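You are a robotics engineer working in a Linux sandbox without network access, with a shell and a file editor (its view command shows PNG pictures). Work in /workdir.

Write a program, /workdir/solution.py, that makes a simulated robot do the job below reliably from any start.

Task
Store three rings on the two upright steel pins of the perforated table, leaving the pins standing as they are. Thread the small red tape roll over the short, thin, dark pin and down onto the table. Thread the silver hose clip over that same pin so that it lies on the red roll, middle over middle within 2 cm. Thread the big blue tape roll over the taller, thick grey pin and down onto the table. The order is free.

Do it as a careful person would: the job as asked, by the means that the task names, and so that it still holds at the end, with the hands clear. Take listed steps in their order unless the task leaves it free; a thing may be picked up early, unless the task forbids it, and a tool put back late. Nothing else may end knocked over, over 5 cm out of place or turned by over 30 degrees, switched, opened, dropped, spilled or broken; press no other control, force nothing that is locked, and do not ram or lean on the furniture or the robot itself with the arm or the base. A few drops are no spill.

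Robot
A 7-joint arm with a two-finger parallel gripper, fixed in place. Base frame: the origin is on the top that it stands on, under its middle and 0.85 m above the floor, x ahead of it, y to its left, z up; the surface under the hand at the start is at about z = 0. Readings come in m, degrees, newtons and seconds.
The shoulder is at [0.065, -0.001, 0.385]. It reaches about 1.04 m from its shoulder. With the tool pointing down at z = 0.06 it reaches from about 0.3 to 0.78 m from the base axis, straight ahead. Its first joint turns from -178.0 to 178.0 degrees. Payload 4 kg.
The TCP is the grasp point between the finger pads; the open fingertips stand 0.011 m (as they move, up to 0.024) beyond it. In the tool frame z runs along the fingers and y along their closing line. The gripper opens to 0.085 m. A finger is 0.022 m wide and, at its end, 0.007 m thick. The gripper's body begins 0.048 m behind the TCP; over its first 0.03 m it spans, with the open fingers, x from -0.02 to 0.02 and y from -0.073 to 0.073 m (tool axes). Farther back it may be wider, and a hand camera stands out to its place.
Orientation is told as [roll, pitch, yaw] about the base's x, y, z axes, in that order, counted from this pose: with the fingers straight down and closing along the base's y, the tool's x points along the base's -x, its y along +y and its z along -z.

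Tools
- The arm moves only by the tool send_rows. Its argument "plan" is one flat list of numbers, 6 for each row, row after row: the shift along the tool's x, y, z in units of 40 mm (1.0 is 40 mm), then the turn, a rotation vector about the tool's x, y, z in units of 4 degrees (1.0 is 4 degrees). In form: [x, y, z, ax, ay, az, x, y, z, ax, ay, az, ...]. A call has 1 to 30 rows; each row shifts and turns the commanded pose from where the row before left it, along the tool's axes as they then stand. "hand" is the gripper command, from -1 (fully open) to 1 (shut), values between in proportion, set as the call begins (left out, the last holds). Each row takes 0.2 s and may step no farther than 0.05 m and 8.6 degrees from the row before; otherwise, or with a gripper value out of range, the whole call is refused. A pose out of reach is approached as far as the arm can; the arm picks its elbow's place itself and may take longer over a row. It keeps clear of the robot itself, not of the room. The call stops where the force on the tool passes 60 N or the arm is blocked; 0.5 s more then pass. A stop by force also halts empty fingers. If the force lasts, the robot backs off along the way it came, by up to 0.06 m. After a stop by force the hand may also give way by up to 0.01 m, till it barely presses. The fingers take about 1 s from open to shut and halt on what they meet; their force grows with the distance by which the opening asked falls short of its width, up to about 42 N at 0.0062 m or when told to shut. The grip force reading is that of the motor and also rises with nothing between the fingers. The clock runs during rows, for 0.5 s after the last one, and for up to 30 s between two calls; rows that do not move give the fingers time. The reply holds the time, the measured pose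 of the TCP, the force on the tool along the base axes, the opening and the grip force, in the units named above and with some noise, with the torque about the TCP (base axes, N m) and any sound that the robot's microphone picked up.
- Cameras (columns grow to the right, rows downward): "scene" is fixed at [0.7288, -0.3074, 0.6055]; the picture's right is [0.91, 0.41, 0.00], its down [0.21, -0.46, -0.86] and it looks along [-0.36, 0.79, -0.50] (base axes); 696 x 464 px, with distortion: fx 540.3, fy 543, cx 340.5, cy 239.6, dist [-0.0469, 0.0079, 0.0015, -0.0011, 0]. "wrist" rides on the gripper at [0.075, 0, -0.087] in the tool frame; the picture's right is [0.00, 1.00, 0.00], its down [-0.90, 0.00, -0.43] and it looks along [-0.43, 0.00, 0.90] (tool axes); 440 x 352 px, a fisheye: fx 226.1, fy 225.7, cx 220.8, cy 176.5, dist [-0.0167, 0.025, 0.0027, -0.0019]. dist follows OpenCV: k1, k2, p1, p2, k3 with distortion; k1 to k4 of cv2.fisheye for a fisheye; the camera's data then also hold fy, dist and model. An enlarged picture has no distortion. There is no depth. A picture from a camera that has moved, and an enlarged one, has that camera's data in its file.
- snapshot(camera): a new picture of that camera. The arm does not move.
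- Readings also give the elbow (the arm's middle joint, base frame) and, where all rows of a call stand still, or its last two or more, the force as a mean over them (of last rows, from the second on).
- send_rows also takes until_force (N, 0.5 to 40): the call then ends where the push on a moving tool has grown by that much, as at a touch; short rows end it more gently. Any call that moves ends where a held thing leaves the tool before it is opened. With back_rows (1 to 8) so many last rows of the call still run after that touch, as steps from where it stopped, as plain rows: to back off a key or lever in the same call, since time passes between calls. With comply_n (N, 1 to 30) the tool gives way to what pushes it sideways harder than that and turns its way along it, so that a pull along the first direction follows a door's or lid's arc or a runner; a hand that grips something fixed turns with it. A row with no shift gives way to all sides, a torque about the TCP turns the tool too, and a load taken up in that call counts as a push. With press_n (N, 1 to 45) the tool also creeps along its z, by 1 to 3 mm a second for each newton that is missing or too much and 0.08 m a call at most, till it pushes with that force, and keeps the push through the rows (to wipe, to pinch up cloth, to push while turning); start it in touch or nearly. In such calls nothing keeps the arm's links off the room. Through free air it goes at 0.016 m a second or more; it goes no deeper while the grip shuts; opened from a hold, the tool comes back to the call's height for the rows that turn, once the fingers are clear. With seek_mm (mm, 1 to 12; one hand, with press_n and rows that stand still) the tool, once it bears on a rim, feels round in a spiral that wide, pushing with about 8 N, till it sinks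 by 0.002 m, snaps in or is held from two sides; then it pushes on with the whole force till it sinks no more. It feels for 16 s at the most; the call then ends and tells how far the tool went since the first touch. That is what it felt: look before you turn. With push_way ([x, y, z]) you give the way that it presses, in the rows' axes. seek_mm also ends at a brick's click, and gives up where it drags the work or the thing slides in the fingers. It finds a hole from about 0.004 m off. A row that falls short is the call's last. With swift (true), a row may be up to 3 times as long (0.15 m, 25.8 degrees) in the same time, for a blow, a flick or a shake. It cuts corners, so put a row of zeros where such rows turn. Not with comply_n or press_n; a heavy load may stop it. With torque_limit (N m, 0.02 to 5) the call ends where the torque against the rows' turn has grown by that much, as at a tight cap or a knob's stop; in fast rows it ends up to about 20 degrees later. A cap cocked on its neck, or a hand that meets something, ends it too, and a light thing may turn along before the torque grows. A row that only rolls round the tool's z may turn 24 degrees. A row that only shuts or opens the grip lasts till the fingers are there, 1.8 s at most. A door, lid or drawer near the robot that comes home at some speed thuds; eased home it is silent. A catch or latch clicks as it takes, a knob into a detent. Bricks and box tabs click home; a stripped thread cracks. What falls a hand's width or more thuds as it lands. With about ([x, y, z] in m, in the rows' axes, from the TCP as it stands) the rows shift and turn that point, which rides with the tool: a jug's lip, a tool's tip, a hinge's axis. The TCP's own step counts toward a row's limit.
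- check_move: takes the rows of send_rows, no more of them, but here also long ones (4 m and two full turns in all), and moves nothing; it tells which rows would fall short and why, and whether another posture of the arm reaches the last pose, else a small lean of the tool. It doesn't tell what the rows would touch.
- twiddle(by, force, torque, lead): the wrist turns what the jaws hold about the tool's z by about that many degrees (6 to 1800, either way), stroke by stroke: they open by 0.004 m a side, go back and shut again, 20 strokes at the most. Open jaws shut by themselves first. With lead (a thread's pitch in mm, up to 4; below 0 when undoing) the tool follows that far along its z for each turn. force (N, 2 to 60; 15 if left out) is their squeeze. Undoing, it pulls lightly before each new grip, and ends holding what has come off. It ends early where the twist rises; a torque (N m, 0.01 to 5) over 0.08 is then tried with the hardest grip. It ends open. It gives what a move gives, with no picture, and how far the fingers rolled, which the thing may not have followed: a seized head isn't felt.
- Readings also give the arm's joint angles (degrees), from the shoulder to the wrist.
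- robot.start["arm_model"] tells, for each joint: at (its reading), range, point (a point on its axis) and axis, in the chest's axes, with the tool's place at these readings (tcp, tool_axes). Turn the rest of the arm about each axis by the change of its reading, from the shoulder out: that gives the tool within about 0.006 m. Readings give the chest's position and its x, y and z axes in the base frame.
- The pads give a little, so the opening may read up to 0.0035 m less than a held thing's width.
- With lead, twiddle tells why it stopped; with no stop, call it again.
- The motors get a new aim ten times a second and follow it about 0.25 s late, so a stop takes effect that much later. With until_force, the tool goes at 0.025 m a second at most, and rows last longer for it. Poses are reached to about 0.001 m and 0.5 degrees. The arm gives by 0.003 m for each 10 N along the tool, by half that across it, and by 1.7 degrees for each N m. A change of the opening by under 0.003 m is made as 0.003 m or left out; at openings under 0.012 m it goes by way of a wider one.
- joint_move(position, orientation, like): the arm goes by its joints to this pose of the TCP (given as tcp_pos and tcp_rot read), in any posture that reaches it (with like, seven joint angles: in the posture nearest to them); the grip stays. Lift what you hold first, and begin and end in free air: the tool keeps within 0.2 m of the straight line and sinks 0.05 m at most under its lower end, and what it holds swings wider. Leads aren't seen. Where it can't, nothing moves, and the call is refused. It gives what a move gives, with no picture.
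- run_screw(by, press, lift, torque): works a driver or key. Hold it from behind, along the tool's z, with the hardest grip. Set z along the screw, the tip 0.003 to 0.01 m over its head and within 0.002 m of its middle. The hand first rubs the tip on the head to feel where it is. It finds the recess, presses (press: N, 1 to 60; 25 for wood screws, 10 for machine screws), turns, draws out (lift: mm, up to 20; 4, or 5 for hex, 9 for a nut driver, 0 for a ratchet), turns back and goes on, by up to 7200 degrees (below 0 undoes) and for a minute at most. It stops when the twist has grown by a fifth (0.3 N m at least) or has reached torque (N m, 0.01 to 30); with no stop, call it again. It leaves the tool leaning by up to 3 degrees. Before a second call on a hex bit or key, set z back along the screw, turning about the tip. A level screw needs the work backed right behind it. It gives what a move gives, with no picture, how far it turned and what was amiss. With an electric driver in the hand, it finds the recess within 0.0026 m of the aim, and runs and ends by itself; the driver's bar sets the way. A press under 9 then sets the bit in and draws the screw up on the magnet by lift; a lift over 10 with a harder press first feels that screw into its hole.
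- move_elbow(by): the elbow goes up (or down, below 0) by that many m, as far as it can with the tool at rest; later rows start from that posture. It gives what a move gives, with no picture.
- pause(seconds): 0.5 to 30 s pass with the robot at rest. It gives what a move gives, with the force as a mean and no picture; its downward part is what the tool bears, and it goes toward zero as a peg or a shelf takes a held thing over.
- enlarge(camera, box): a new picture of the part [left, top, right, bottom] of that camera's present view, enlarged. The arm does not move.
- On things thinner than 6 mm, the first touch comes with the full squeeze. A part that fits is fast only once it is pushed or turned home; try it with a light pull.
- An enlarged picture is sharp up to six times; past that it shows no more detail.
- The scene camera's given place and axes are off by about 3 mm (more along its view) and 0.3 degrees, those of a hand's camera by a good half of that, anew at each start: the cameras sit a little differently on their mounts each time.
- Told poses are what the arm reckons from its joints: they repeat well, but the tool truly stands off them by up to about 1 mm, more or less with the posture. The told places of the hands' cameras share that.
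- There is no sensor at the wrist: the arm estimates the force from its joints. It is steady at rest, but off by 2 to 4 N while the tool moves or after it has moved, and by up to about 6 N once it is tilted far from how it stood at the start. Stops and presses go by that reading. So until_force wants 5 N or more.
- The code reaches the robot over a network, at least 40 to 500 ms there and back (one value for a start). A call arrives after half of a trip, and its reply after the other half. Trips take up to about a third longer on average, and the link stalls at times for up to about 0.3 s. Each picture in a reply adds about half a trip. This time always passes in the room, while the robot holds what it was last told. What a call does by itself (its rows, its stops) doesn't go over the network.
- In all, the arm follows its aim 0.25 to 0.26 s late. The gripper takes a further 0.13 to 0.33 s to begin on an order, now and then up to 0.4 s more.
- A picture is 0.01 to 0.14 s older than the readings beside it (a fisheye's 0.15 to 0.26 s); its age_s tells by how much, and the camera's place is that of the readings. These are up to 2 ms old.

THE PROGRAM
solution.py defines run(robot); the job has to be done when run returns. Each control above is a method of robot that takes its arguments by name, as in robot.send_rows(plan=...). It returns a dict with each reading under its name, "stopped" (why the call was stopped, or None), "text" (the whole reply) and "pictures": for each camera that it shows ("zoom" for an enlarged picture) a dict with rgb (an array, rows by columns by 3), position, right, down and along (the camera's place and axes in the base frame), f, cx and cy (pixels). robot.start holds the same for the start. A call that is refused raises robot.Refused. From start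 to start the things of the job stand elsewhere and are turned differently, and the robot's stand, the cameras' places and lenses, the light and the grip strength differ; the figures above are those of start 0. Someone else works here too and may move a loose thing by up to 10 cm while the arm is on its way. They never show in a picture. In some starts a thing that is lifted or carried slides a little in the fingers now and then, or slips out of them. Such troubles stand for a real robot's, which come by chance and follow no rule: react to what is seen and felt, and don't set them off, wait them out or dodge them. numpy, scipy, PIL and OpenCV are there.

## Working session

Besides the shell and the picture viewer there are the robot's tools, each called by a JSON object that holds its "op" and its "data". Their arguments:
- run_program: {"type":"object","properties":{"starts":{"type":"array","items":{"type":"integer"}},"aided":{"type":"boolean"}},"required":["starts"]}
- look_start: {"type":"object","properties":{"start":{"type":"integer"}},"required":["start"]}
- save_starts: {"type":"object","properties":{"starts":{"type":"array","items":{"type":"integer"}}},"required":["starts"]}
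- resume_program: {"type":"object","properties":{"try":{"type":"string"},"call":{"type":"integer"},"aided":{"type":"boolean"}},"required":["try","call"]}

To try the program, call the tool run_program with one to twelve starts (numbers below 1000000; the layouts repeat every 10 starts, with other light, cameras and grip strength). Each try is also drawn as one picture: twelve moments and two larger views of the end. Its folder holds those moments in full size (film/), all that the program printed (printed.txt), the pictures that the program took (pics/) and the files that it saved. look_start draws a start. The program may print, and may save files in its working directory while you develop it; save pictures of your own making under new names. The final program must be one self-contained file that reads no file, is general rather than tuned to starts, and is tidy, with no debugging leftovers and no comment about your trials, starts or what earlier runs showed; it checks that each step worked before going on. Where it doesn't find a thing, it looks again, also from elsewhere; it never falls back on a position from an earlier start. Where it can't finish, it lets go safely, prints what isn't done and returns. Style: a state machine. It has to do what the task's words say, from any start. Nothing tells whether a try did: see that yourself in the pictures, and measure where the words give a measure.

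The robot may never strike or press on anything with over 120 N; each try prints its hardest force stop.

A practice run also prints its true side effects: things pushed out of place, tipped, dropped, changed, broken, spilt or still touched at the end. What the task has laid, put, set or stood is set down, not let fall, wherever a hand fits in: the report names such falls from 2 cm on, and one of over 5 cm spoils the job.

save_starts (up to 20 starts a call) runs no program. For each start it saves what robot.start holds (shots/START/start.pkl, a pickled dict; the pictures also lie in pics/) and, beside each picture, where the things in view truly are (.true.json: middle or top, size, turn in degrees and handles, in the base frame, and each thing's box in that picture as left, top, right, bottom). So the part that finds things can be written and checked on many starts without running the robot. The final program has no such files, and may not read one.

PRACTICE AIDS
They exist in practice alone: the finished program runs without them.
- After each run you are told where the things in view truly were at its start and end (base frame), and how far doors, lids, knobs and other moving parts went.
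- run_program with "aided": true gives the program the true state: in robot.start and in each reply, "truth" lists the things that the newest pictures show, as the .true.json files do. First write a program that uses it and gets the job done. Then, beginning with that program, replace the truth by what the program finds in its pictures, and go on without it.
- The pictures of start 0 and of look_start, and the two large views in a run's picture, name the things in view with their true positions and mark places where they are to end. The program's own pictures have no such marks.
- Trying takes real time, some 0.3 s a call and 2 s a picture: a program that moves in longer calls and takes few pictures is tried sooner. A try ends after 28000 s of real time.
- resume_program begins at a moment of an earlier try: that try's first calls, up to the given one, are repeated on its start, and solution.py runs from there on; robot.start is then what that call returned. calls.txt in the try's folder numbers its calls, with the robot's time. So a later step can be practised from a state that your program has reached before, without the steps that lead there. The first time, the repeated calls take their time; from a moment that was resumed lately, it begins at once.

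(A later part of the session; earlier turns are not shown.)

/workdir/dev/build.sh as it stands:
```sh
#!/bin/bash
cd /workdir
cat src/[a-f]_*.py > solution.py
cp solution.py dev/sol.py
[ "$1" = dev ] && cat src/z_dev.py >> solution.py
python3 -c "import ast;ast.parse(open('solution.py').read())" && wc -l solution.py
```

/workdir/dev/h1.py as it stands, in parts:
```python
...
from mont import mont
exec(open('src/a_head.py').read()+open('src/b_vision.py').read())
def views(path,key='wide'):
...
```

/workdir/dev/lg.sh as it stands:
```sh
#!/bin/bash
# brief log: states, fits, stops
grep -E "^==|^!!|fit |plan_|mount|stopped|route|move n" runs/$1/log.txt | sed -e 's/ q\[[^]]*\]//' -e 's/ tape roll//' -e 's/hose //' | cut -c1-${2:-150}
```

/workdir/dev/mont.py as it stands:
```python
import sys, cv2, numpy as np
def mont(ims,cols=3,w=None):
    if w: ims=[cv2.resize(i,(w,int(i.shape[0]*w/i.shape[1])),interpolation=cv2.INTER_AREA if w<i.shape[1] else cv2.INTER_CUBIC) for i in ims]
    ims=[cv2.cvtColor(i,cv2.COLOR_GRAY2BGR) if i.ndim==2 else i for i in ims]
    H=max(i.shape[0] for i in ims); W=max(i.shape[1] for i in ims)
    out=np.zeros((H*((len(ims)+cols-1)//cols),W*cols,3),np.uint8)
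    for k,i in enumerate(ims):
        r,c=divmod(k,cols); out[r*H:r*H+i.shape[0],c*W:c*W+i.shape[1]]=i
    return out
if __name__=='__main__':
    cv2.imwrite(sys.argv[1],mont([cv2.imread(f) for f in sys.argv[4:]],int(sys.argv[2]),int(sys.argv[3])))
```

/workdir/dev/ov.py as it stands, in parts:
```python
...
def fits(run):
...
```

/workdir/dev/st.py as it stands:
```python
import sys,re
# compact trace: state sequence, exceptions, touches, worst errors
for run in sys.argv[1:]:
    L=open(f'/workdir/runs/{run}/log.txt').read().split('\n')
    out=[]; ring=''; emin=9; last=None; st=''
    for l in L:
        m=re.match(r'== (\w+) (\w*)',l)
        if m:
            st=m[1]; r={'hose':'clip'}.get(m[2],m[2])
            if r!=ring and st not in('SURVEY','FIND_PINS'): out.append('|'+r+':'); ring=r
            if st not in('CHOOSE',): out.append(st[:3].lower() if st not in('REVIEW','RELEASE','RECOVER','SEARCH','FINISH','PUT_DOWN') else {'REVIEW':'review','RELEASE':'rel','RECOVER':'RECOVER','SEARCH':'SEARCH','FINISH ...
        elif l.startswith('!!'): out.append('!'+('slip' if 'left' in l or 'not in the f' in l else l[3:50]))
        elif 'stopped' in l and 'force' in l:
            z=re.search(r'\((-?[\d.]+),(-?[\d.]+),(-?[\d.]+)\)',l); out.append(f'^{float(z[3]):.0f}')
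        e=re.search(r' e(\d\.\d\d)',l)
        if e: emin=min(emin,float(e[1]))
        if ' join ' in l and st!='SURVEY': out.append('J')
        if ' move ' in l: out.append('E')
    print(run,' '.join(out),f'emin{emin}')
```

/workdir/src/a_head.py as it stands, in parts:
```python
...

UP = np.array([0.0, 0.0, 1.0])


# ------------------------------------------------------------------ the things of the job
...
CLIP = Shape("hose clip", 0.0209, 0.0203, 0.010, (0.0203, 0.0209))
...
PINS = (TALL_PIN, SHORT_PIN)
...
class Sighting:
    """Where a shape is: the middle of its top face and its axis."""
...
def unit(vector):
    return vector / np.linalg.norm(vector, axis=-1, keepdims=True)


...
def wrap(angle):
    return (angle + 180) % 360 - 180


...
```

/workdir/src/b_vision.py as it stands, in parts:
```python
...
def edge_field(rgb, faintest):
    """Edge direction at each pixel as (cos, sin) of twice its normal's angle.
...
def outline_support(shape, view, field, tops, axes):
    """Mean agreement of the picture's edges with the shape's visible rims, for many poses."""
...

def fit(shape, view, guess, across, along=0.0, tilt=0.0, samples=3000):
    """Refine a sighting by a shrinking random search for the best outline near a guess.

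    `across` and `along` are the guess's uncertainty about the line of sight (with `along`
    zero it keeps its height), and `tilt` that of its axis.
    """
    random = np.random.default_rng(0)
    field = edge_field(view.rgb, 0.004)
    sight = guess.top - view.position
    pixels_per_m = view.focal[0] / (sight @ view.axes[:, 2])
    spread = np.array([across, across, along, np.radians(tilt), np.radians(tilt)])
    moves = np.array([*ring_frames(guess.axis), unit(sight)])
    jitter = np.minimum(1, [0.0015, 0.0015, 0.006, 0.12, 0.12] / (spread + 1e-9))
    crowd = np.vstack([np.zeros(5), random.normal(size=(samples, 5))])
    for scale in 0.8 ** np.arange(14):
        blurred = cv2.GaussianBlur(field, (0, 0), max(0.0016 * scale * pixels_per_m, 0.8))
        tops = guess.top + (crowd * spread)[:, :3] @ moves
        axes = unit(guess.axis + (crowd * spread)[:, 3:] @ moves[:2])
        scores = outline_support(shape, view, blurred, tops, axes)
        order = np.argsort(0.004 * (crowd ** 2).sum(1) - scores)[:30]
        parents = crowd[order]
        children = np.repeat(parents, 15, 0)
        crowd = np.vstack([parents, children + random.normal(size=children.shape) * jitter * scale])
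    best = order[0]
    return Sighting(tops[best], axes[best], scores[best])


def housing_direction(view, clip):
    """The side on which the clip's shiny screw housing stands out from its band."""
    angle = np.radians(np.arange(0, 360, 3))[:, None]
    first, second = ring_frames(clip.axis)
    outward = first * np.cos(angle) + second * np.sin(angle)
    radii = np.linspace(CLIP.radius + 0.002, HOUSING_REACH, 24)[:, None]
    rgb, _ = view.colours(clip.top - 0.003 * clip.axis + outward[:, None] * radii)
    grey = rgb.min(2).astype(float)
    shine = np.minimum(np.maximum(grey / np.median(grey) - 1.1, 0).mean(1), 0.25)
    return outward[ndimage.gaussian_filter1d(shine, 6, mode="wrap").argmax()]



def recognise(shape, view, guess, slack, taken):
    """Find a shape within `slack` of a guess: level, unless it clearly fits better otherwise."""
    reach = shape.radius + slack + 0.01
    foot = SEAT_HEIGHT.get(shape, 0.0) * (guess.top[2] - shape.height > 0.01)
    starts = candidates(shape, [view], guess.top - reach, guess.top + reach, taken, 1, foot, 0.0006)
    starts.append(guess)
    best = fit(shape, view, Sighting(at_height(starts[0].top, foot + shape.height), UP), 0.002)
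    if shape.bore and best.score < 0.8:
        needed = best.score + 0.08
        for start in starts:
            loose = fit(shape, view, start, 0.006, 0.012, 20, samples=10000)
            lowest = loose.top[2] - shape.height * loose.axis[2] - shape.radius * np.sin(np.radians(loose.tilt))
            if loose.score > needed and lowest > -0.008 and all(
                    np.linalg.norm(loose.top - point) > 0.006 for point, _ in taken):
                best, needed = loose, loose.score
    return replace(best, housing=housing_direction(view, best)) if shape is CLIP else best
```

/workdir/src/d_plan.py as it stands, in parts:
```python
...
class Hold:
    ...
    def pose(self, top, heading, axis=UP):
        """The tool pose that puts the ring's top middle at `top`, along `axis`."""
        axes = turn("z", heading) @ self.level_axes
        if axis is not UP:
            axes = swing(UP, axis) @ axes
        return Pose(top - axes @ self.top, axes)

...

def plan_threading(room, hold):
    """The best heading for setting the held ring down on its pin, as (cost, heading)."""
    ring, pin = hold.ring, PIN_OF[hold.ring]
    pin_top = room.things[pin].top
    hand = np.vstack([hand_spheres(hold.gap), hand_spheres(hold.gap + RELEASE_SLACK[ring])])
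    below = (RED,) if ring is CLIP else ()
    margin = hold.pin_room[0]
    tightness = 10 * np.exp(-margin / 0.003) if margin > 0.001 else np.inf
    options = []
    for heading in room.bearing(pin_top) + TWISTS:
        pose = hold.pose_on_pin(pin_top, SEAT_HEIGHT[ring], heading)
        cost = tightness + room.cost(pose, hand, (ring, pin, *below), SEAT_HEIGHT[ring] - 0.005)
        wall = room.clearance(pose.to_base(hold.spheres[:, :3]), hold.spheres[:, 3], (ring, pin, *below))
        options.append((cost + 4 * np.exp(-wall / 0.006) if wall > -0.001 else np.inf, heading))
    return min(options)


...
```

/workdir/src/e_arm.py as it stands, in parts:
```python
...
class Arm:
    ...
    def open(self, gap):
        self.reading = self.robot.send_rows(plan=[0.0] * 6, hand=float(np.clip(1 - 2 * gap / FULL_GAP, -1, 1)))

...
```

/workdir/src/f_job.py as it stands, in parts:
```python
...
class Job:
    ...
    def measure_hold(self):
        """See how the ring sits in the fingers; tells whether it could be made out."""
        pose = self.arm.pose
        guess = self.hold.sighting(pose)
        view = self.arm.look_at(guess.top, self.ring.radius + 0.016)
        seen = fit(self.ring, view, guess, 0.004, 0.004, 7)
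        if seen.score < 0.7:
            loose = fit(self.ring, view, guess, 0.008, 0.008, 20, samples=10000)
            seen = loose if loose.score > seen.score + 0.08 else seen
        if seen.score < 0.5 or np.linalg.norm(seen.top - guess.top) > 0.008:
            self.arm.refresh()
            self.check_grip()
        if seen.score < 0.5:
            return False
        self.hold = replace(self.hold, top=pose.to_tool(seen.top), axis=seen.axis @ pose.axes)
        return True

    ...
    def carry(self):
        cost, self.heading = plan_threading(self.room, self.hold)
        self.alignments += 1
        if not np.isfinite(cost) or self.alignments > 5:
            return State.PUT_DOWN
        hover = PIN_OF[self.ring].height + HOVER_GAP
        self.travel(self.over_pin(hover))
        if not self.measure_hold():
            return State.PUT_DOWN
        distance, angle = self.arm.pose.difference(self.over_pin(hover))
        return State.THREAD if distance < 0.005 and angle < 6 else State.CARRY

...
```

```bash
cd /workdir && dev/build.sh dev && python3 dev/st.py 009_start11 009_start20 009_start22 && dev/lg.sh 009_start20 170 | sed -n '/PICK clip/,/REVIEW/p' | head -70 && python3 dev/ov.py clip 009_start20 009_start22
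```

```text
1315 solution.py
009_start11 sur fin |red: loc pic loc SEARCH pic car car thr sea ^26 rel loc |clip: loc pic ^53 !slip RECOVER loc pic ^51 !slip RECOVER loc pic ^45 !slip RECOVER loc pic ^57 !slip RECOVER loc pic car thr sea ^44 rel loc |blue: loc pic E car E thr sea ^35 rel loc review end emin0.37
009_start20 sur fin |red: loc pic car thr sea ^28 rel loc |clip: loc pic car E car car car E thr sea ^48 rel loc |blue: loc pic car thr sea ^33 rel loc review end emin0.45
009_start22 sur fin |red: loc pic loc SEARCH pic car E thr sea ^25 rel loc |clip: loc pic car thr sea ^44 rel loc |blue: loc pic E car thr sea ^33 rel loc review end emin0.48
== PICK clip t124.4 
  plan_grip  -> (Hold((-3.3,0.0,16.6) ax[0.42, 0.0, -0.91] gap42.0) <(615.3,563.8,26.4) h76 l25>) 0.3s
  fit clip -> [(615.5,567.4,10.0) tilt0 s0.83] TRUE (616.1,568.3,12.0) tilt0 yaw-178.0 0.2s
  fit clip -> [(614.9,567.2,44.0) tilt1 s0.79] TRUE (615.2,568.3,47.0) tilt1 yaw-177.0 0.3s
== CARRY clip t136.4 Hold((-4.1,-0.2,17.5) ax[0.4, -0.02, -0.92] gap42.0)
    #79 t143.1 move n0  (500.7,397.2,79.8) [-1.1, 23.7, -78.0] F[0.0, 0.2, 0.7] gap39.9/20.9 e0.61  
  fit clip -> [(499.7,400.5,52.4) tilt12 s0.85] TRUE (499.9,400.8,64.0) tilt3 yaw-150.0 0.2s
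== CARRY clip t144.5 Hold((-7.8,0.2,26.4) ax[0.55, 0.11, -0.83] gap42.0)
  fit clip -> [(499.7,400.9,59.4) tilt13 s0.84] TRUE (499.5,400.9,74.0) tilt10 yaw108.0 0.2s
== CARRY clip t153.3 Hold((-9.3,-1.0,28.0) ax[0.48, -0.09, -0.87] gap42.0)
  fit clip -> [(500.7,400.3,62.8) tilt9 s0.84] TRUE (501.3,401.5,76.0) tilt5 yaw-159.0 0.3s
== CARRY clip t159.4 Hold((-9.1,-0.1,26.7) ax[0.41, 0.04, -0.91] gap42.0)
    #89 t169.4 move n0  (497.1,402.2,90.7) [2.6, 24.4, 173.0] F[2.6, -0.2, 0.9] gap39.9/20.6 e0.62  
  fit clip -> [(499.9,400.7,63.0) tilt3 s0.78] TRUE (501.4,401.4,75.0) tilt4 yaw100.0 0.3s
== THREAD clip t169.4 Hold((-8.8,-0.1,26.5) ax[0.4, 0.08, -0.91] gap42.0)
== SEAT clip t172.6 Hold((-8.8,-0.1,26.5) ax[0.4, 0.08, -0.91] gap42.0)
    #94 t176.8 send n12 {'until_force': 6} (496.9,402.9,48.4) [5.3, 23.5, 173.6] F[1.7, 1.4, 1.7] gap39.9/20.4 e0.58 stopped in row 12: the force on the tool changed 
== RELEASE clip t176.8 Hold((-8.8,-0.1,26.5) ax[0.4, 0.08, -0.91] gap42.0)
== LOCATE clip t180.2 
  fit clip -> [(499.2,400.2,29.0) tilt0 s0.96] TRUE (500.3,400.4,31.0) tilt0 yaw99.0 0.2s
== CHOOSE clip t185.4 
== LOCATE blue t185.4 
  fit blue -> [(634.7,465.6,25.0) tilt0 s0.95] TRUE (635.0,465.0,25.5) tilt0 yaw-79.0 0.2s
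== PICK blue t188.0 
  plan_grip  -> (Hold((1.5,-45.5,11.2) ax[0.77, 0.0, -0.64] gap21.0) <(662.8,428.6,31.0) h49 l50>) 0.3s
  fit blue -> [(634.1,465.2,25.0) tilt0 s0.68] TRUE (635.0,465.0,25.5) tilt0 yaw-79.0 0.2s
  fit blue -> [(634.0,465.3,26.3) tilt2 s0.70] TRUE (635.0,465.0,25.5) tilt0 yaw-79.0 0.7s
  fit blue -> [(634.0,465.3,26.2) tilt2 s0.70] TRUE (635.0,465.0,25.5) tilt0 yaw-79.0 0.4s
  fit blue -> [(631.9,462.9,60.8) tilt1 s0.69] TRUE (633.0,463.0,60.5) tilt1 yaw-76.0 0.3s
  fit blue -> [(631.8,462.8,60.5) tilt0 s0.69] TRUE (633.0,463.0,60.5) tilt1 yaw-76.0 0.7s
== CARRY blue t201.5 Hold((-0.1,-45.8,8.2) ax[0.77, -0.01, -0.64] gap21.0)
  route (<(662.4,428.1,100.0) h49 l50> <(541.1,560.6,108.5) h46 l50> <(372.3,498.9,117.0) h42 l50> <(372.3,498.9,117.0) h42 l50>) 0.5s
  fit blue -> [(346.4,538.2,112.1) tilt2 s0.68] TRUE (348.0,538.0,111.5) tilt3 yaw-82.0 0.3s
  fit blue -> [(346.6,538.2,111.5) tilt2 s0.68] TRUE (348.0,538.0,111.5) tilt3 yaw-82.0 1.1s
== THREAD blue t211.4 Hold((0.1,-46.8,9.8) ax[0.74, -0.01, -0.67] gap21.0)
== SEAT blue t215.7 Hold((0.1,-46.8,9.8) ax[0.74, -0.01, -0.67] gap21.0)
    #117 t221.1 send n11 {'until_force': 6} (375.5,497.7,32.7) [-0.5, 48.0, -137.7] F[-0.3, -2.5, 4.0] gap19.9/20.9 e0.55 stopped in row 6: the force on the tool changed 
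== RELEASE blue t221.1 Hold((0.1,-46.8,9.8) ax[0.74, -0.01, -0.67] gap21.0)
== LOCATE blue t226.9 
  fit blue -> [(349.8,536.8,25.0) tilt0 s0.91] TRUE (350.0,537.0,25.5) tilt0 yaw-83.0 0.3s
== CHOOSE blue t232.6 
== REVIEW blue t232.6 
```

View /tmp/m.png

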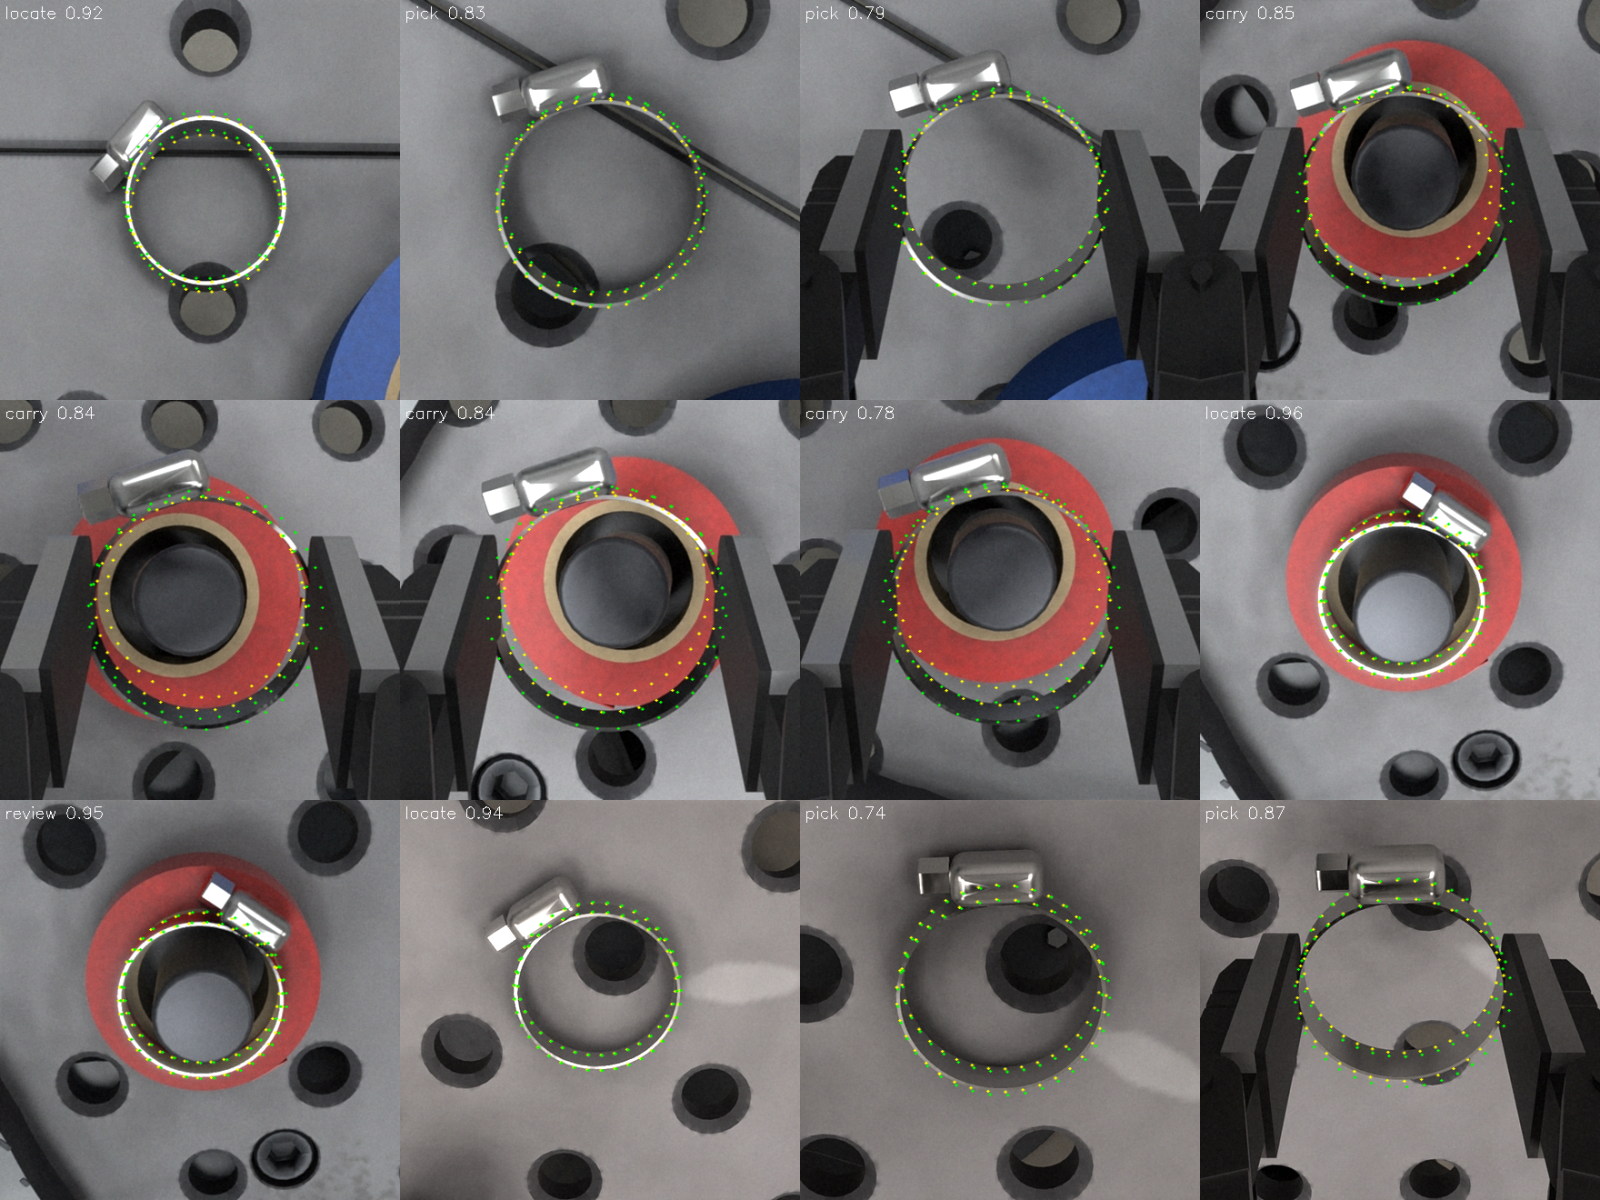

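```bash
cd /workdir && python3 - <<'E'
import re
p='src/b_vision.py'; s=open(p).read()
a=s.index('def fit(shape'); b=s.index('def housing_direction')
s=s[:a]+'''def fit(shape, view, guess, shifts, tips=(), samples=3000):
    """Refine a sighting by a shrinking random search for the best outline near a guess.

    `shifts` and `tips` are the vectors by which its top and its axis may well be off.
    """
    random = np.random.default_rng(0)
    field = edge_field(view.rgb, 0.004)
    pixels_per_m = view.focal[0] / ((guess.top - view.position) @ view.axes[:, 2])
    shifts, tips = np.reshape(shifts, (-1, 3)), np.reshape(tips, (-1, 3))
    sight = unit(guess.top - view.position)
    visible = np.linalg.norm(shifts - 0.75 * np.outer(shifts @ sight, sight), axis=1)
    jitter = np.minimum(1, np.r_[0.0015 / visible, 0.12 / np.linalg.norm(tips, axis=1)])
    crowd = np.vstack([0 * jitter, random.normal(size=(samples, len(jitter)))])
    for scale in 0.8 ** np.arange(14):
        blurred = cv2.GaussianBlur(field, (0, 0), max(0.0016 * scale * pixels_per_m, 0.8))
        tops = guess.top + crowd[:, :len(shifts)] @ shifts
        axes = unit(guess.axis + crowd[:, len(shifts):] @ tips)
        scores = outline_support(shape, view, blurred, tops, axes)
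        order = np.argsort(0.004 * (crowd ** 2).sum(1) - scores)[:30]
        parents = crowd[order]
        children = np.repeat(parents, 15, 0)
        crowd = np.vstack([parents, children + random.normal(size=children.shape) * jitter * scale])
    best = order[0]
    return Sighting(tops[best], axes[best], scores[best])


'''+s[b:]
s=s.replace("UP), 0.002)\n","UP), 0.002 * LEVEL)\n")
s=s.replace("loose = fit(shape, view, start, 0.006, 0.012, 20, samples=10000)",
 "shifts = [*0.006 * LEVEL, 0.012 * unit(start.top - view.position)]\n            loose = fit(shape, view, start, shifts, 0.35 * LEVEL, samples=10000)")
s=s.replace("argmax()]\n\n\n\ndef recognise","argmax()]\n\n\ndef recognise")
open(p,'w').write(s)
p='src/a_head.py'; s=open(p).read()
s=s.replace("UP = np.array([0.0, 0.0, 1.0])\n","UP = np.array([0.0, 0.0, 1.0])\nLEVEL = np.eye(2, 3)   # the base's x and y axes\n")
open(p,'w').write(s)
E
dev/build.sh dev
cat > dev/ih.py <<'E'
import sys; sys.path.insert(0,'dev')
from ov import *
def inhand(ring,view,guess,slide,pitch,n=3000):
    x,y,z=view.tool_axes.T
    return fit(ring,view,guess,[slide*x,0.001*y,slide*z],[np.radians(pitch)*np.cross(guess.axis,y),0.02*y],n)
for run in sys.argv[1:]:
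    prev=None
    for f in fits(run):
        if not f['first'] or f['true'] is None or f['shape'] in PINS: continue
        if f['guess'].top[2]<f['shape'].height+0.022 or f['state'] in('locate','review','search'): continue
        v=f['view']; sh=f['shape']; g=f['guess']; tr=f['true']-(UP*0.002 if sh is CLIP else 0)
        out=f"{run[4:]:8} {sh.name[:4]} {f['state'][:4]} t{f['T']['tilt']:2.0f} g{np.round((g.top-tr)@v.tool_axes*1000).astype(int)}"
        for s in (f['seen'],inhand(sh,v,g,0.001,2),inhand(sh,v,g,0.003,6),inhand(sh,v,g,0.007,18,10000)):
            out+=f" | {s.score:.2f} {str(np.round((s.top-tr)@v.tool_axes*1000).astype(int)):12} t{s.tilt:2.0f}"
        print(out)
E
python3 dev/ih.py 007_start11 007_start12 007_start13 007_start14 007_start16 007_start18 008_start11 009_start11 009_start20 009_start22 2>&1 | cut -c1-150
```

```text
1315 solution.py
start11  red  pick t 0 g[1 0 0] | 0.88 [ 0 -1 -1]   t 1 | 0.88 [ 0 -1 -1]   t 0 | 0.88 [ 0 -1 -1]   t 0 | 0.88 [ 0 -1 -1]   t 0
start11  red  carr t 0 g[ 0  0 -1] | 0.88 [ 0  0 -1]   t 0 | 0.88 [ 0  0 -1]   t 0 | 0.88 [ 0  0 -1]   t 0 | 0.88 [ 0  0 -1]   t 0
start11  hose pick t 0 g[ 0  0 -1] | 0.63 [-3 -1  3]   t 4 | 0.73 [-1  0  0]   t 0 | 0.73 [-2  0  1]   t 0 | 0.73 [-2  0  1]   t 1
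start11  hose carr t 4 g[-3 -1  3] | 0.63 [-3 -1  4]   t 3 | 0.72 [-2 -1  2]   t 2 | 0.73 [-2 -1  2]   t 3 | 0.73 [-1 -1  1]   t 4
start11  blue pick t 1 g[ 13 -10 -31] | 0.56 [  9  -6 -22] t22 | 0.35 [ 14  -8 -28] t 2 | 0.41 [ 13 -11 -21] t 0 | 0.43 [ 10 -10 -22] t17
start11  blue pick t 0 g[1 0 0] | 0.69 [ 1 -1 -1]   t 2 | 0.69 [ 1 -1  0]   t 1 | 0.69 [ 1 -1  1]   t 1 | 0.69 [ 1 -1  1]   t 1
start11  blue carr t 2 g[ 1  0 -1] | 0.71 [ 2  0 -1]   t 1 | 0.71 [ 2  0 -1]   t 1 | 0.71 [ 2  0 -1]   t 2 | 0.70 [ 2  0 -1]   t 2
start11  blue seat t 2 g[ 1  0 -2] | 0.71 [ 2  0 -1]   t 1 | 0.71 [ 1 -1 -1]   t 1 | 0.71 [ 2  0 -1]   t 1 | 0.71 [ 2 -1 -1]   t 1
start11  blue carr t 6 g[ 1  0 -2] | 0.69 [ 0  0 -1]   t 5 | 0.68 [ 0  1 -2]   t 4 | 0.68 [ 0  1 -2]   t 4 | 0.68 [ 0  0 -2]   t 4
start11  blue seat t 1 g[1 0 0] | 0.68 [ 2  0 -1]   t 2 | 0.67 [2 0 0]      t 1 | 0.68 [2 0 0]      t 2 | 0.68 [2 0 0]      t 2
start11  blue carr t 4 g[ 2  0 -1] | 0.69 [ 0  0 -2]   t 3 | 0.69 [ 0  0 -2]   t 2 | 0.69 [ 0  0 -2]   t 2 | 0.69 [ 0  0 -2]   t 3
start11  blue seat t 1 g[ 0  0 -1] | 0.68 [0 0 0]      t 2 | 0.68 [1 0 0]      t 1 | 0.68 [1 0 0]      t 1 | 0.68 [1 0 0]      t 2
start11  red  pick t 0 g[-1  0 -1] | 0.86 [ 0  0 -1]   t 0 | 0.86 [-1  0 -1]   t 0 | 0.86 [ 0  0 -1]   t 0 | 0.86 [ 0  0 -1]   t 0
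start11  red  carr t 1 g[ 3 -1 -4] | 0.87 [ 0 -1  0]   t 0 | 0.85 [ 1 -1 -1]   t 1 | 0.87 [ 0 -1  0]   t 0 | 0.87 [ 0 -1  0]   t 0
start11  red  carr t 1 g[0 0 0] | 0.88 [ 0  0 -1]   t 1 | 0.88 [ 0  0 -1]   t 1 | 0.88 [ 0  0 -1]   t 1 | 0.88 [ 0  0 -1]   t 1
start11  hose pick t 1 g[-2 -1  1] | 0.87 [-1 -1  1]   t 1 | 0.87 [-1 -1  1]   t 1 | 0.87 [-1 -1  1]   t 1 | 0.87 [-1 -1  1]   t 1
start11  hose carr t 1 g[-1  0  0] | 0.81 [-2 -1  1]   t 3 | 0.81 [-1 -1  0]   t 2 | 0.81 [-2 -1  1]   t 3 | 0.81 [-2 -1  1]   t 3
start11  blue pick t 0 g[ 2 -1  1] | 0.71 [ 1 -1  0]   t 0 | 0.71 [ 1 -1  0]   t 0 | 0.71 [ 1 -1  0]   t 0 | 0.71 [ 1 -1  0]   t 0
start11  blue carr t 0 g[ 2  0 -2] | 0.69 [1 0 0]      t 3 | 0.68 [1 0 0]      t 2 | 0.69 [1 0 1]      t 3 | 0.69 [1 0 1]      t 4
start20  red  pick t 0 g[0 0 0] | 0.85 [-1 -1  0]   t 0 | 0.85 [-1 -1  0]   t 0 | 0.85 [-1 -1  0]   t 0 | 0.85 [-1 -1  0]   t 1
start20  red  carr t 0 g[-1  0  0] | 0.89 [-1  0  0]   t 1 | 0.89 [-1  0  0]   t 0 | 0.89 [-1  0  0]   t 1 | 0.89 [-1  0  0]   t 1
start20  hose pick t 1 g[-1  0 -1] | 0.79 [-1  0  0]   t 1 | 0.78 [-1  0  0]   t 1 | 0.79 [-2  0  1]   t 1 | 0.78 [-2  0  1]   t 1
start20  hose carr t 3 g[0 0 0] | 0.85 [-4  0  9]   t12 | 0.80 [-1  0 -1]   t 1 | 0.80 [-1  0 -1]   t 1 | 0.84 [-5  0  9]   t 9
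start20  hose carr t10 g[-5  0  9] | 0.84 [-7 -1 11]   t13 | 0.78 [-6 -1 10]   t 2 | 0.83 [-6 -1  9]   t12 | 0.83 [-6 -1  9]   t12
start20  hose carr t 5 g[-7  0 10] | 0.84 [-6  0  9]   t 9 | 0.80 [-6  0 10]   t 2 | 0.84 [-6  0 10]   t15 | 0.84 [-5  0 10]   t16
start20  hose carr t 4 g[-6  0  9] | 0.78 [-5  0  9]   t 3 | 0.78 [-5  0  9]   t 1 | 0.78 [-5  0  8]   t 1 | 0.78 [-5  0  8]   t 2
start20  blue pick t 1 g[1 0 2] | 0.69 [ 0 -1 -1]   t 1 | 0.68 [ 0 -1  0]   t 2 | 0.69 [ 0 -1 -1]   t 0 | 0.69 [ 0 -1 -1]   t 0
start20  blue carr t 3 g[ 0  0 -3] | 0.68 [ 0 -1 -1]   t 2 | 0.68 [ 0 -1 -1]   t 2 | 0.68 [ 0 -1 -1]   t 1 | 0.68 [ 0 -1 -1]   t 2
start22  red  pick t 0 g[-1  0  0] | 0.93 [-1  0  2]   t 1 | 0.92 [-1  0  1]   t 0 | 0.93 [-1  0  2]   t 1 | 0.93 [-1  0  2]   t 1
start22  red  carr t 1 g[-1 -1  1] | 0.93 [-1  0  1]   t 1 | 0.93 [-1  0  1]   t 0 | 0.93 [-1  0  1]   t 1 | 0.93 [-1  0  1]   t 1
start22  hose pick t 0 g[0 0 0] | 0.87 [-2  0  2]   t 1 | 0.86 [-2  0  2]   t 0 | 0.87 [-2  0  2]   t 1 | 0.87 [-2  0  3]   t 1
start22  hose carr t 1 g[-2  0  1] | 0.82 [-2  0  3]   t 2 | 0.82 [-2  0  3]   t 1 | 0.82 [-2  0  3]   t 2 | 0.82 [-2  0  3]   t 2
start22  blue pick t 0 g[2 0 1] | 0.68 [0 0 1]      t 1 | 0.68 [0 0 1]      t 1 | 0.68 [0 0 1]      t 1 | 0.68 [0 0 1]      t 1
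start22  blue carr t 1 g[0 0 1] | 0.68 [ 0 -1  0]   t 1 | 0.68 [ 0 -1  0]   t 1 | 0.68 [ 0 -1  0]   t 1 | 0.68 [ 0 -1  0]   t 1
```

```bash
cd /workdir && python3 - <<'E'
p='src/f_job.py'; s=open(p).read()
a=s.index("        seen = fit(self.ring, view, guess, 0.004"); b=s.index("        if seen.score < 0.5 or np.linalg")
s=s[:a]+"        seen = recognise_held(self.ring, view, guess)\n"+s[b:]
s=s.replace("cost, self.heading = plan_threading(self.room, self.hold)","cost, self.heading = plan_threading(self.room, self.hold, self.arm.pose.heading)")
open(p,'w').write(s)
p='src/b_vision.py'; s=open(p).read()
s+='''

def recognise_held(ring, view, guess):
    """Find a ring in the fingers: it can slide between the pads and pivot about their line."""
    x, y, z = view.tool_axes.T
    pivot = np.cross(guess.axis, y)
    best = fit(ring, view, guess, [0.003 * x, 0.001 * y, 0.003 * z], [0.1 * pivot, 0.02 * y])
    if best.score < 0.72:
        loose = fit(ring, view, guess, [0.007 * x, 0.002 * y, 0.007 * z], [0.35 * pivot, 0.06 * y], 10000)
        if loose.score > best.score + 0.08:
            return loose
    return best
'''
open(p,'w').write(s)
p='src/d_plan.py'; s=open(p).read()
s=s.replace('''def plan_threading(room, hold):
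    """The best heading for setting the held ring down on its pin, as (cost, heading)."""''','''def plan_threading(room, hold, present=None):
    """The best heading for setting the held ring down on its pin, as (cost, heading).

    Headings near the `present` one are preferred.
    """''')
s=s.replace('''        options.append((cost + 4 * np.exp(-wall / 0.006) if wall > -0.001 else np.inf, heading))
''','''        cost += 4 * np.exp(-wall / 0.006) + (0 if present is None else abs(wrap(heading - present)) / 200)
        options.append((cost if wall > -0.001 else np.inf, heading))
''')
open(p,'w').write(s)
E
dev/build.sh dev
```

```text
1328 solution.py
```

{"op": "run_program", "data": {"starts": [23,24,25,26,27,28,29], "aided": true}}

```text
start 23: the program ran to its end; ended at 283 s after 138 calls; force stops 0; side effects: none; picture: runs/011_start23/film.png
truly, at the start (base frame, m): insulating tape middle [0.57, 0.09, 0.01], turned 174.0 degrees; short stop pin middle [0.5, 0.4, 0.005], turned 90.0 degrees; hose clip middle [0.556, 0.641, 0.006], turned 148.0 degrees; masking tape middle [0.64, 0.466, 0.013], turned -158.0 degrees; long stop pin middle [0.35, 0.55, 0.023], turned 90.0 degrees; grey metal block middle [0.315, 0.166, 0.144], turned 90.0 degrees; steel base plate middle [0.284, 0.169, 0.01], turned 90.0 degrees
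truly, at the end (base frame, m): insulating tape middle [0.5, 0.401, 0.01], turned 177.0 degrees; short stop pin middle [0.5, 0.4, 0.005], turned 105.0 degrees; hose clip middle [0.5, 0.405, 0.025], turned 178.0 degrees; masking tape middle [0.347, 0.537, 0.013], turned -152.0 degrees; long stop pin middle [0.35, 0.55, 0.023], turned 90.0 degrees; fibre dust cap middle [0.309, 0.676, 0.04], turned -59.0 degrees; touch sensor switch middle [0.196, 0.614, 0.072], slid to 0.0 (shut 0.0, open 0.012); laser cladding head middle [0.214, 0.617, 0.042], turned -59.0 degrees; worn copper nozzle middle [0.091, 0.543, 0.04], turned -59.0 degrees; grey metal block middle [0.315, 0.166, 0.144], turned 90.0 degrees; steel base plate middle [0.284, 0.169, 0.01], turned 90.0 degrees; flange nut middle [0.05, 0.25, 0.052], turned 90.0 degrees
truly, parts that move: touch sensor switch slides from 0 (shut) to 12 (open) mm: 0 at the start, 0 to 0 on the way, 0 at the end
All three rings are stored on their pins.

start 24: the program ran to its end; ended at 256 s after 131 calls; force stops 0; side effects: none; picture: runs/011_start24/film.png
truly, at the start (base frame, m): insulating tape middle [0.558, 0.159, 0.01], turned 93.0 degrees; short stop pin middle [0.5, 0.4, 0.005], turned 90.0 degrees; hose clip middle [0.539, 0.663, 0.006], turned -37.0 degrees; masking tape middle [0.664, 0.422, 0.013], turned -48.0 degrees; long stop pin middle [0.35, 0.55, 0.023], turned 90.0 degrees; grey metal block middle [0.315, 0.166, 0.144], turned 90.0 degrees; steel base plate middle [0.284, 0.169, 0.01], turned 90.0 degrees; flange nut middle [0.05, 0.25, 0.052], turned 90.0 degrees; strap clamp middle [0.041, 0.248, 0.014], turned 102.0 degrees
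truly, at the end (base frame, m): insulating tape middle [0.501, 0.401, 0.01], turned 97.0 degrees; short stop pin middle [0.5, 0.4, 0.005], turned 90.0 degrees; hose clip middle [0.499, 0.396, 0.025], turned -6.0 degrees; masking tape middle [0.35, 0.538, 0.013], turned -40.0 degrees; long stop pin middle [0.35, 0.55, 0.023], turned 90.0 degrees; fibre dust cap middle [0.309, 0.676, 0.04], turned -59.0 degrees; touch sensor switch middle [0.196, 0.614, 0.072], slid to 0.0 (shut 0.0, open 0.012); laser cladding head middle [0.214, 0.617, 0.042], turned -59.0 degrees; worn copper nozzle middle [0.091, 0.543, 0.04], turned -59.0 degrees; grey metal block middle [0.315, 0.166, 0.144], turned 90.0 degrees; steel base plate middle [0.284, 0.169, 0.01], turned 90.0 degrees; flange nut middle [0.05, 0.25, 0.052], turned 90.0 degrees
truly, parts that move: touch sensor switch slides from 0 (shut) to 12 (open) mm: 0 at the start, 0 to 0 on the way, 0 at the end
All three rings are stored on their pins.

start 25: the program ran to its end; ended at 235 s after 117 calls; force stops 0; side effects: none; picture: runs/011_start25/film.png
truly, at the start (base frame, m): insulating tape middle [0.514, 0.178, 0.01], turned 163.0 degrees; short stop pin middle [0.5, 0.4, 0.005], turned 90.0 degrees; hose clip middle [0.561, 0.659, 0.006], turned 92.0 degrees; masking tape middle [0.616, 0.445, 0.013], turned 142.0 degrees; long stop pin middle [0.35, 0.55, 0.023], turned 90.0 degrees; worn copper nozzle middle [0.091, 0.543, 0.04], turned -59.0 degrees; touch sensor switch middle [0.196, 0.614, 0.072], slid to 0.0 (shut 0.0, open 0.012); laser cladding head middle [0.214, 0.617, 0.042], turned -59.0 degrees; flange nut middle [0.05, 0.25, 0.052], turned 90.0 degrees; strap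 clamp middle [0.041, 0.248, 0.014], turned 102.0 degrees; fibre dust cap middle [0.309, 0.676, 0.04], turned -59.0 degrees; grey metal block middle [0.315, 0.166, 0.144], turned 90.0 degrees
truly, at the end (base frame, m): insulating tape middle [0.5, 0.4, 0.01], turned 159.0 degrees; short stop pin middle [0.5, 0.4, 0.005], turned 90.0 degrees; hose clip middle [0.505, 0.399, 0.025], turned 63.0 degrees; masking tape middle [0.348, 0.538, 0.013], turned 135.0 degrees; long stop pin middle [0.35, 0.55, 0.023], turned 90.0 degrees; fibre dust cap middle [0.309, 0.676, 0.04], turned -59.0 degrees; touch sensor switch middle [0.196, 0.614, 0.072], slid to 0.0 (shut 0.0, open 0.012); laser cladding head middle [0.214, 0.617, 0.042], turned -59.0 degrees; worn copper nozzle middle [0.091, 0.543, 0.04], turned -59.0 degrees; grey metal block middle [0.315, 0.166, 0.144], turned 90.0 degrees; steel base plate middle [0.284, 0.169, 0.01], turned 90.0 degrees
truly, parts that move: touch sensor switch slides from 0 (shut) to 12 (open) mm: 0 at the start, 0 to 0 on the way, 0 at the end
All three rings are stored on their pins.

start 26: the program ran to its end; ended at 211 s after 117 calls; force stops 0; side effects: none; picture: runs/011_start26/film.png
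truly, at the start (base frame, m): insulating tape middle [0.564, 0.199, 0.01], turned 109.0 degrees; short stop pin middle [0.5, 0.4, 0.005], turned 90.0 degrees; hose clip middle [0.572, 0.413, 0.006], turned -175.0 degrees; masking tape middle [0.513, 0.572, 0.013], turned -103.0 degrees; long stop pin middle [0.35, 0.55, 0.023], turned 90.0 degrees; grey metal block middle [0.316, 0.166, 0.144], turned 90.0 degrees; steel base plate middle [0.284, 0.169, 0.01], turned 90.0 degrees; touch sensor switch middle [0.196, 0.614, 0.072], slid to 0.0 (shut 0.0, open 0.012); laser cladding head middle [0.214, 0.617, 0.042], turned -59.0 degrees; flange nut middle [0.05, 0.25, 0.052], turned 90.0 degrees; fibre dust cap middle [0.309, 0.676, 0.04], turned -59.0 degrees; worn copper nozzle middle [0.091, 0.543, 0.04], turned -59.0 degrees
truly, at the end (base frame, m): insulating tape middle [0.5, 0.4, 0.01], turned 110.0 degrees; short stop pin middle [0.5, 0.4, 0.005], turned 90.0 degrees; hose clip middle [0.5, 0.405, 0.025], turned -170.0 degrees; masking tape middle [0.345, 0.537, 0.013], turned -100.0 degrees; long stop pin middle [0.35, 0.55, 0.023], turned 90.0 degrees; touch sensor switch middle [0.196, 0.614, 0.072], slid to 0.0 (shut 0.0, open 0.012); fibre dust cap middle [0.309, 0.676, 0.04], turned -59.0 degrees; laser cladding head middle [0.214, 0.617, 0.042], turned -59.0 degrees; worn copper nozzle middle [0.091, 0.543, 0.04], turned -59.0 degrees; grey metal block middle [0.316, 0.166, 0.144], turned 90.0 degrees; steel base plate middle [0.284, 0.169, 0.01], turned 90.0 degrees; flange nut middle [0.05, 0.25, 0.052], turned 90.0 degrees
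truly, parts that move: touch sensor switch slides from 0 (shut) to 12 (open) mm: 0 at the start, 0 to 0 on the way, 0 at the end
All three rings are stored on their pins.

start 27: the program ran to its end; ended at 222 s after 117 calls; force stops 0; side effects: none; picture: runs/011_start27/film.png
truly, at the start (base frame, m): insulating tape middle [0.627, 0.114, 0.01], turned 112.0 degrees; short stop pin middle [0.5, 0.4, 0.005], turned 90.0 degrees; hose clip middle [0.489, 0.608, 0.006], turned -45.0 degrees; masking tape middle [0.638, 0.427, 0.013], turned -160.0 degrees; long stop pin middle [0.35, 0.55, 0.023], turned 90.0 degrees; grey metal block middle [0.315, 0.166, 0.144], turned 90.0 degrees; steel base plate middle [0.284, 0.169, 0.01], turned 90.0 degrees; nozzle tray middle [0.59, -0.16, 0.007], turned 92.0 degrees; new copper nozzle middle [0.591, -0.205, 0.033], turned 90.0 degrees
truly, at the end (base frame, m): insulating tape middle [0.5, 0.4, 0.01], turned 114.0 degrees; short stop pin middle [0.5, 0.4, 0.005], turned 90.0 degrees; hose clip middle [0.5, 0.395, 0.025], turned -9.0 degrees; masking tape middle [0.349, 0.537, 0.013], turned -164.0 degrees; long stop pin middle [0.35, 0.55, 0.023], turned 90.0 degrees; fibre dust cap middle [0.309, 0.676, 0.04], turned -59.0 degrees; touch sensor switch middle [0.196, 0.614, 0.072], slid to 0.0 (shut 0.0, open 0.012); laser cladding head middle [0.214, 0.617, 0.042], turned -59.0 degrees; worn copper nozzle middle [0.091, 0.543, 0.04], turned -59.0 degrees; grey metal block middle [0.315, 0.166, 0.144], turned 90.0 degrees; steel base plate middle [0.284, 0.169, 0.01], turned 90.0 degrees; flange nut middle [0.05, 0.25, 0.052], turned 90.0 degrees
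truly, parts that move: touch sensor switch slides from 0 (shut) to 12 (open) mm: 0 at the start, 0 to 0 on the way, 0 at the end
All three rings are stored on their pins.

start 28: the program ran to its end; ended at 271 s after 131 calls; force stops 0; side effects: none; picture: runs/011_start28/film.png
truly, at the start (base frame, m): insulating tape middle [0.56, 0.091, 0.01], turned -87.0 degrees; short stop pin middle [0.5, 0.4, 0.005], turned 90.0 degrees; hose clip middle [0.502, 0.46, 0.006], turned 131.0 degrees; masking tape middle [0.655, 0.478, 0.013], turned -170.0 degrees; long stop pin middle [0.35, 0.55, 0.023], turned 90.0 degrees; grey metal block middle [0.316, 0.166, 0.144], turned 90.0 degrees; steel base plate middle [0.284, 0.169, 0.01], turned 90.0 degrees
truly, at the end (base frame, m): insulating tape middle [0.501, 0.4, 0.01], turned 1.0 degrees; short stop pin middle [0.5, 0.4, 0.005], turned 90.0 degrees; hose clip middle [0.504, 0.403, 0.025], turned 127.0 degrees; masking tape middle [0.348, 0.537, 0.013], turned 164.0 degrees; long stop pin middle [0.35, 0.55, 0.023], turned 90.0 degrees; fibre dust cap middle [0.309, 0.676, 0.04], turned -59.0 degrees; touch sensor switch middle [0.196, 0.614, 0.072], slid to 0.0 (shut 0.0, open 0.012); laser cladding head middle [0.214, 0.617, 0.042], turned -59.0 degrees; worn copper nozzle middle [0.091, 0.543, 0.04], turned -59.0 degrees; grey metal block middle [0.316, 0.166, 0.144], turned 90.0 degrees; steel base plate middle [0.284, 0.169, 0.01], turned 90.0 degrees; flange nut middle [0.05, 0.25, 0.052], turned 90.0 degrees
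truly, parts that move: touch sensor switch slides from 0 (shut) to 12 (open) mm: 0 at the start, 0 to 0 on the way, 0 at the end
All three rings are stored on their pins.

start 29: the program ran to its end; ended at 300 s after 138 calls; force stops 0; side effects: none; picture: runs/011_start29/film.png
truly, at the start (base frame, m): insulating tape middle [0.565, 0.215, 0.01], turned -173.0 degrees; short stop pin middle [0.5, 0.4, 0.005], turned 90.0 degrees; hose clip middle [0.439, 0.663, 0.006], turned -60.0 degrees; masking tape middle [0.611, 0.471, 0.013], turned -49.0 degrees; long stop pin middle [0.35, 0.55, 0.023], turned 90.0 degrees; grey metal block middle [0.315, 0.166, 0.144], turned 90.0 degrees; steel base plate middle [0.284, 0.169, 0.01], turned 90.0 degrees; nozzle tray middle [0.59, -0.16, 0.007], turned 92.0 degrees
truly, at the end (base frame, m): insulating tape middle [0.5, 0.399, 0.01], turned -173.0 degrees; short stop pin middle [0.5, 0.4, 0.005], turned 90.0 degrees; hose clip middle [0.497, 0.402, 0.025], turned -116.0 degrees; masking tape middle [0.349, 0.539, 0.013], turned -16.0 degrees; long stop pin middle [0.35, 0.55, 0.023], turned 90.0 degrees; fibre dust cap middle [0.309, 0.676, 0.04], turned -59.0 degrees; touch sensor switch middle [0.196, 0.614, 0.072], slid to 0.0 (shut 0.0, open 0.012); laser cladding head middle [0.214, 0.617, 0.042], turned -59.0 degrees; worn copper nozzle middle [0.091, 0.543, 0.04], turned -59.0 degrees; grey metal block middle [0.315, 0.166, 0.144], turned 90.0 degrees; steel base plate middle [0.284, 0.169, 0.01], turned 90.0 degrees; flange nut middle [0.05, 0.25, 0.052], turned 90.0 degrees
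truly, parts that move: touch sensor switch slides from 0 (shut) to 12 (open) mm: 0 at the start, 0 to 0 on the way, 0 at the end
All three rings are stored on their pins.
```

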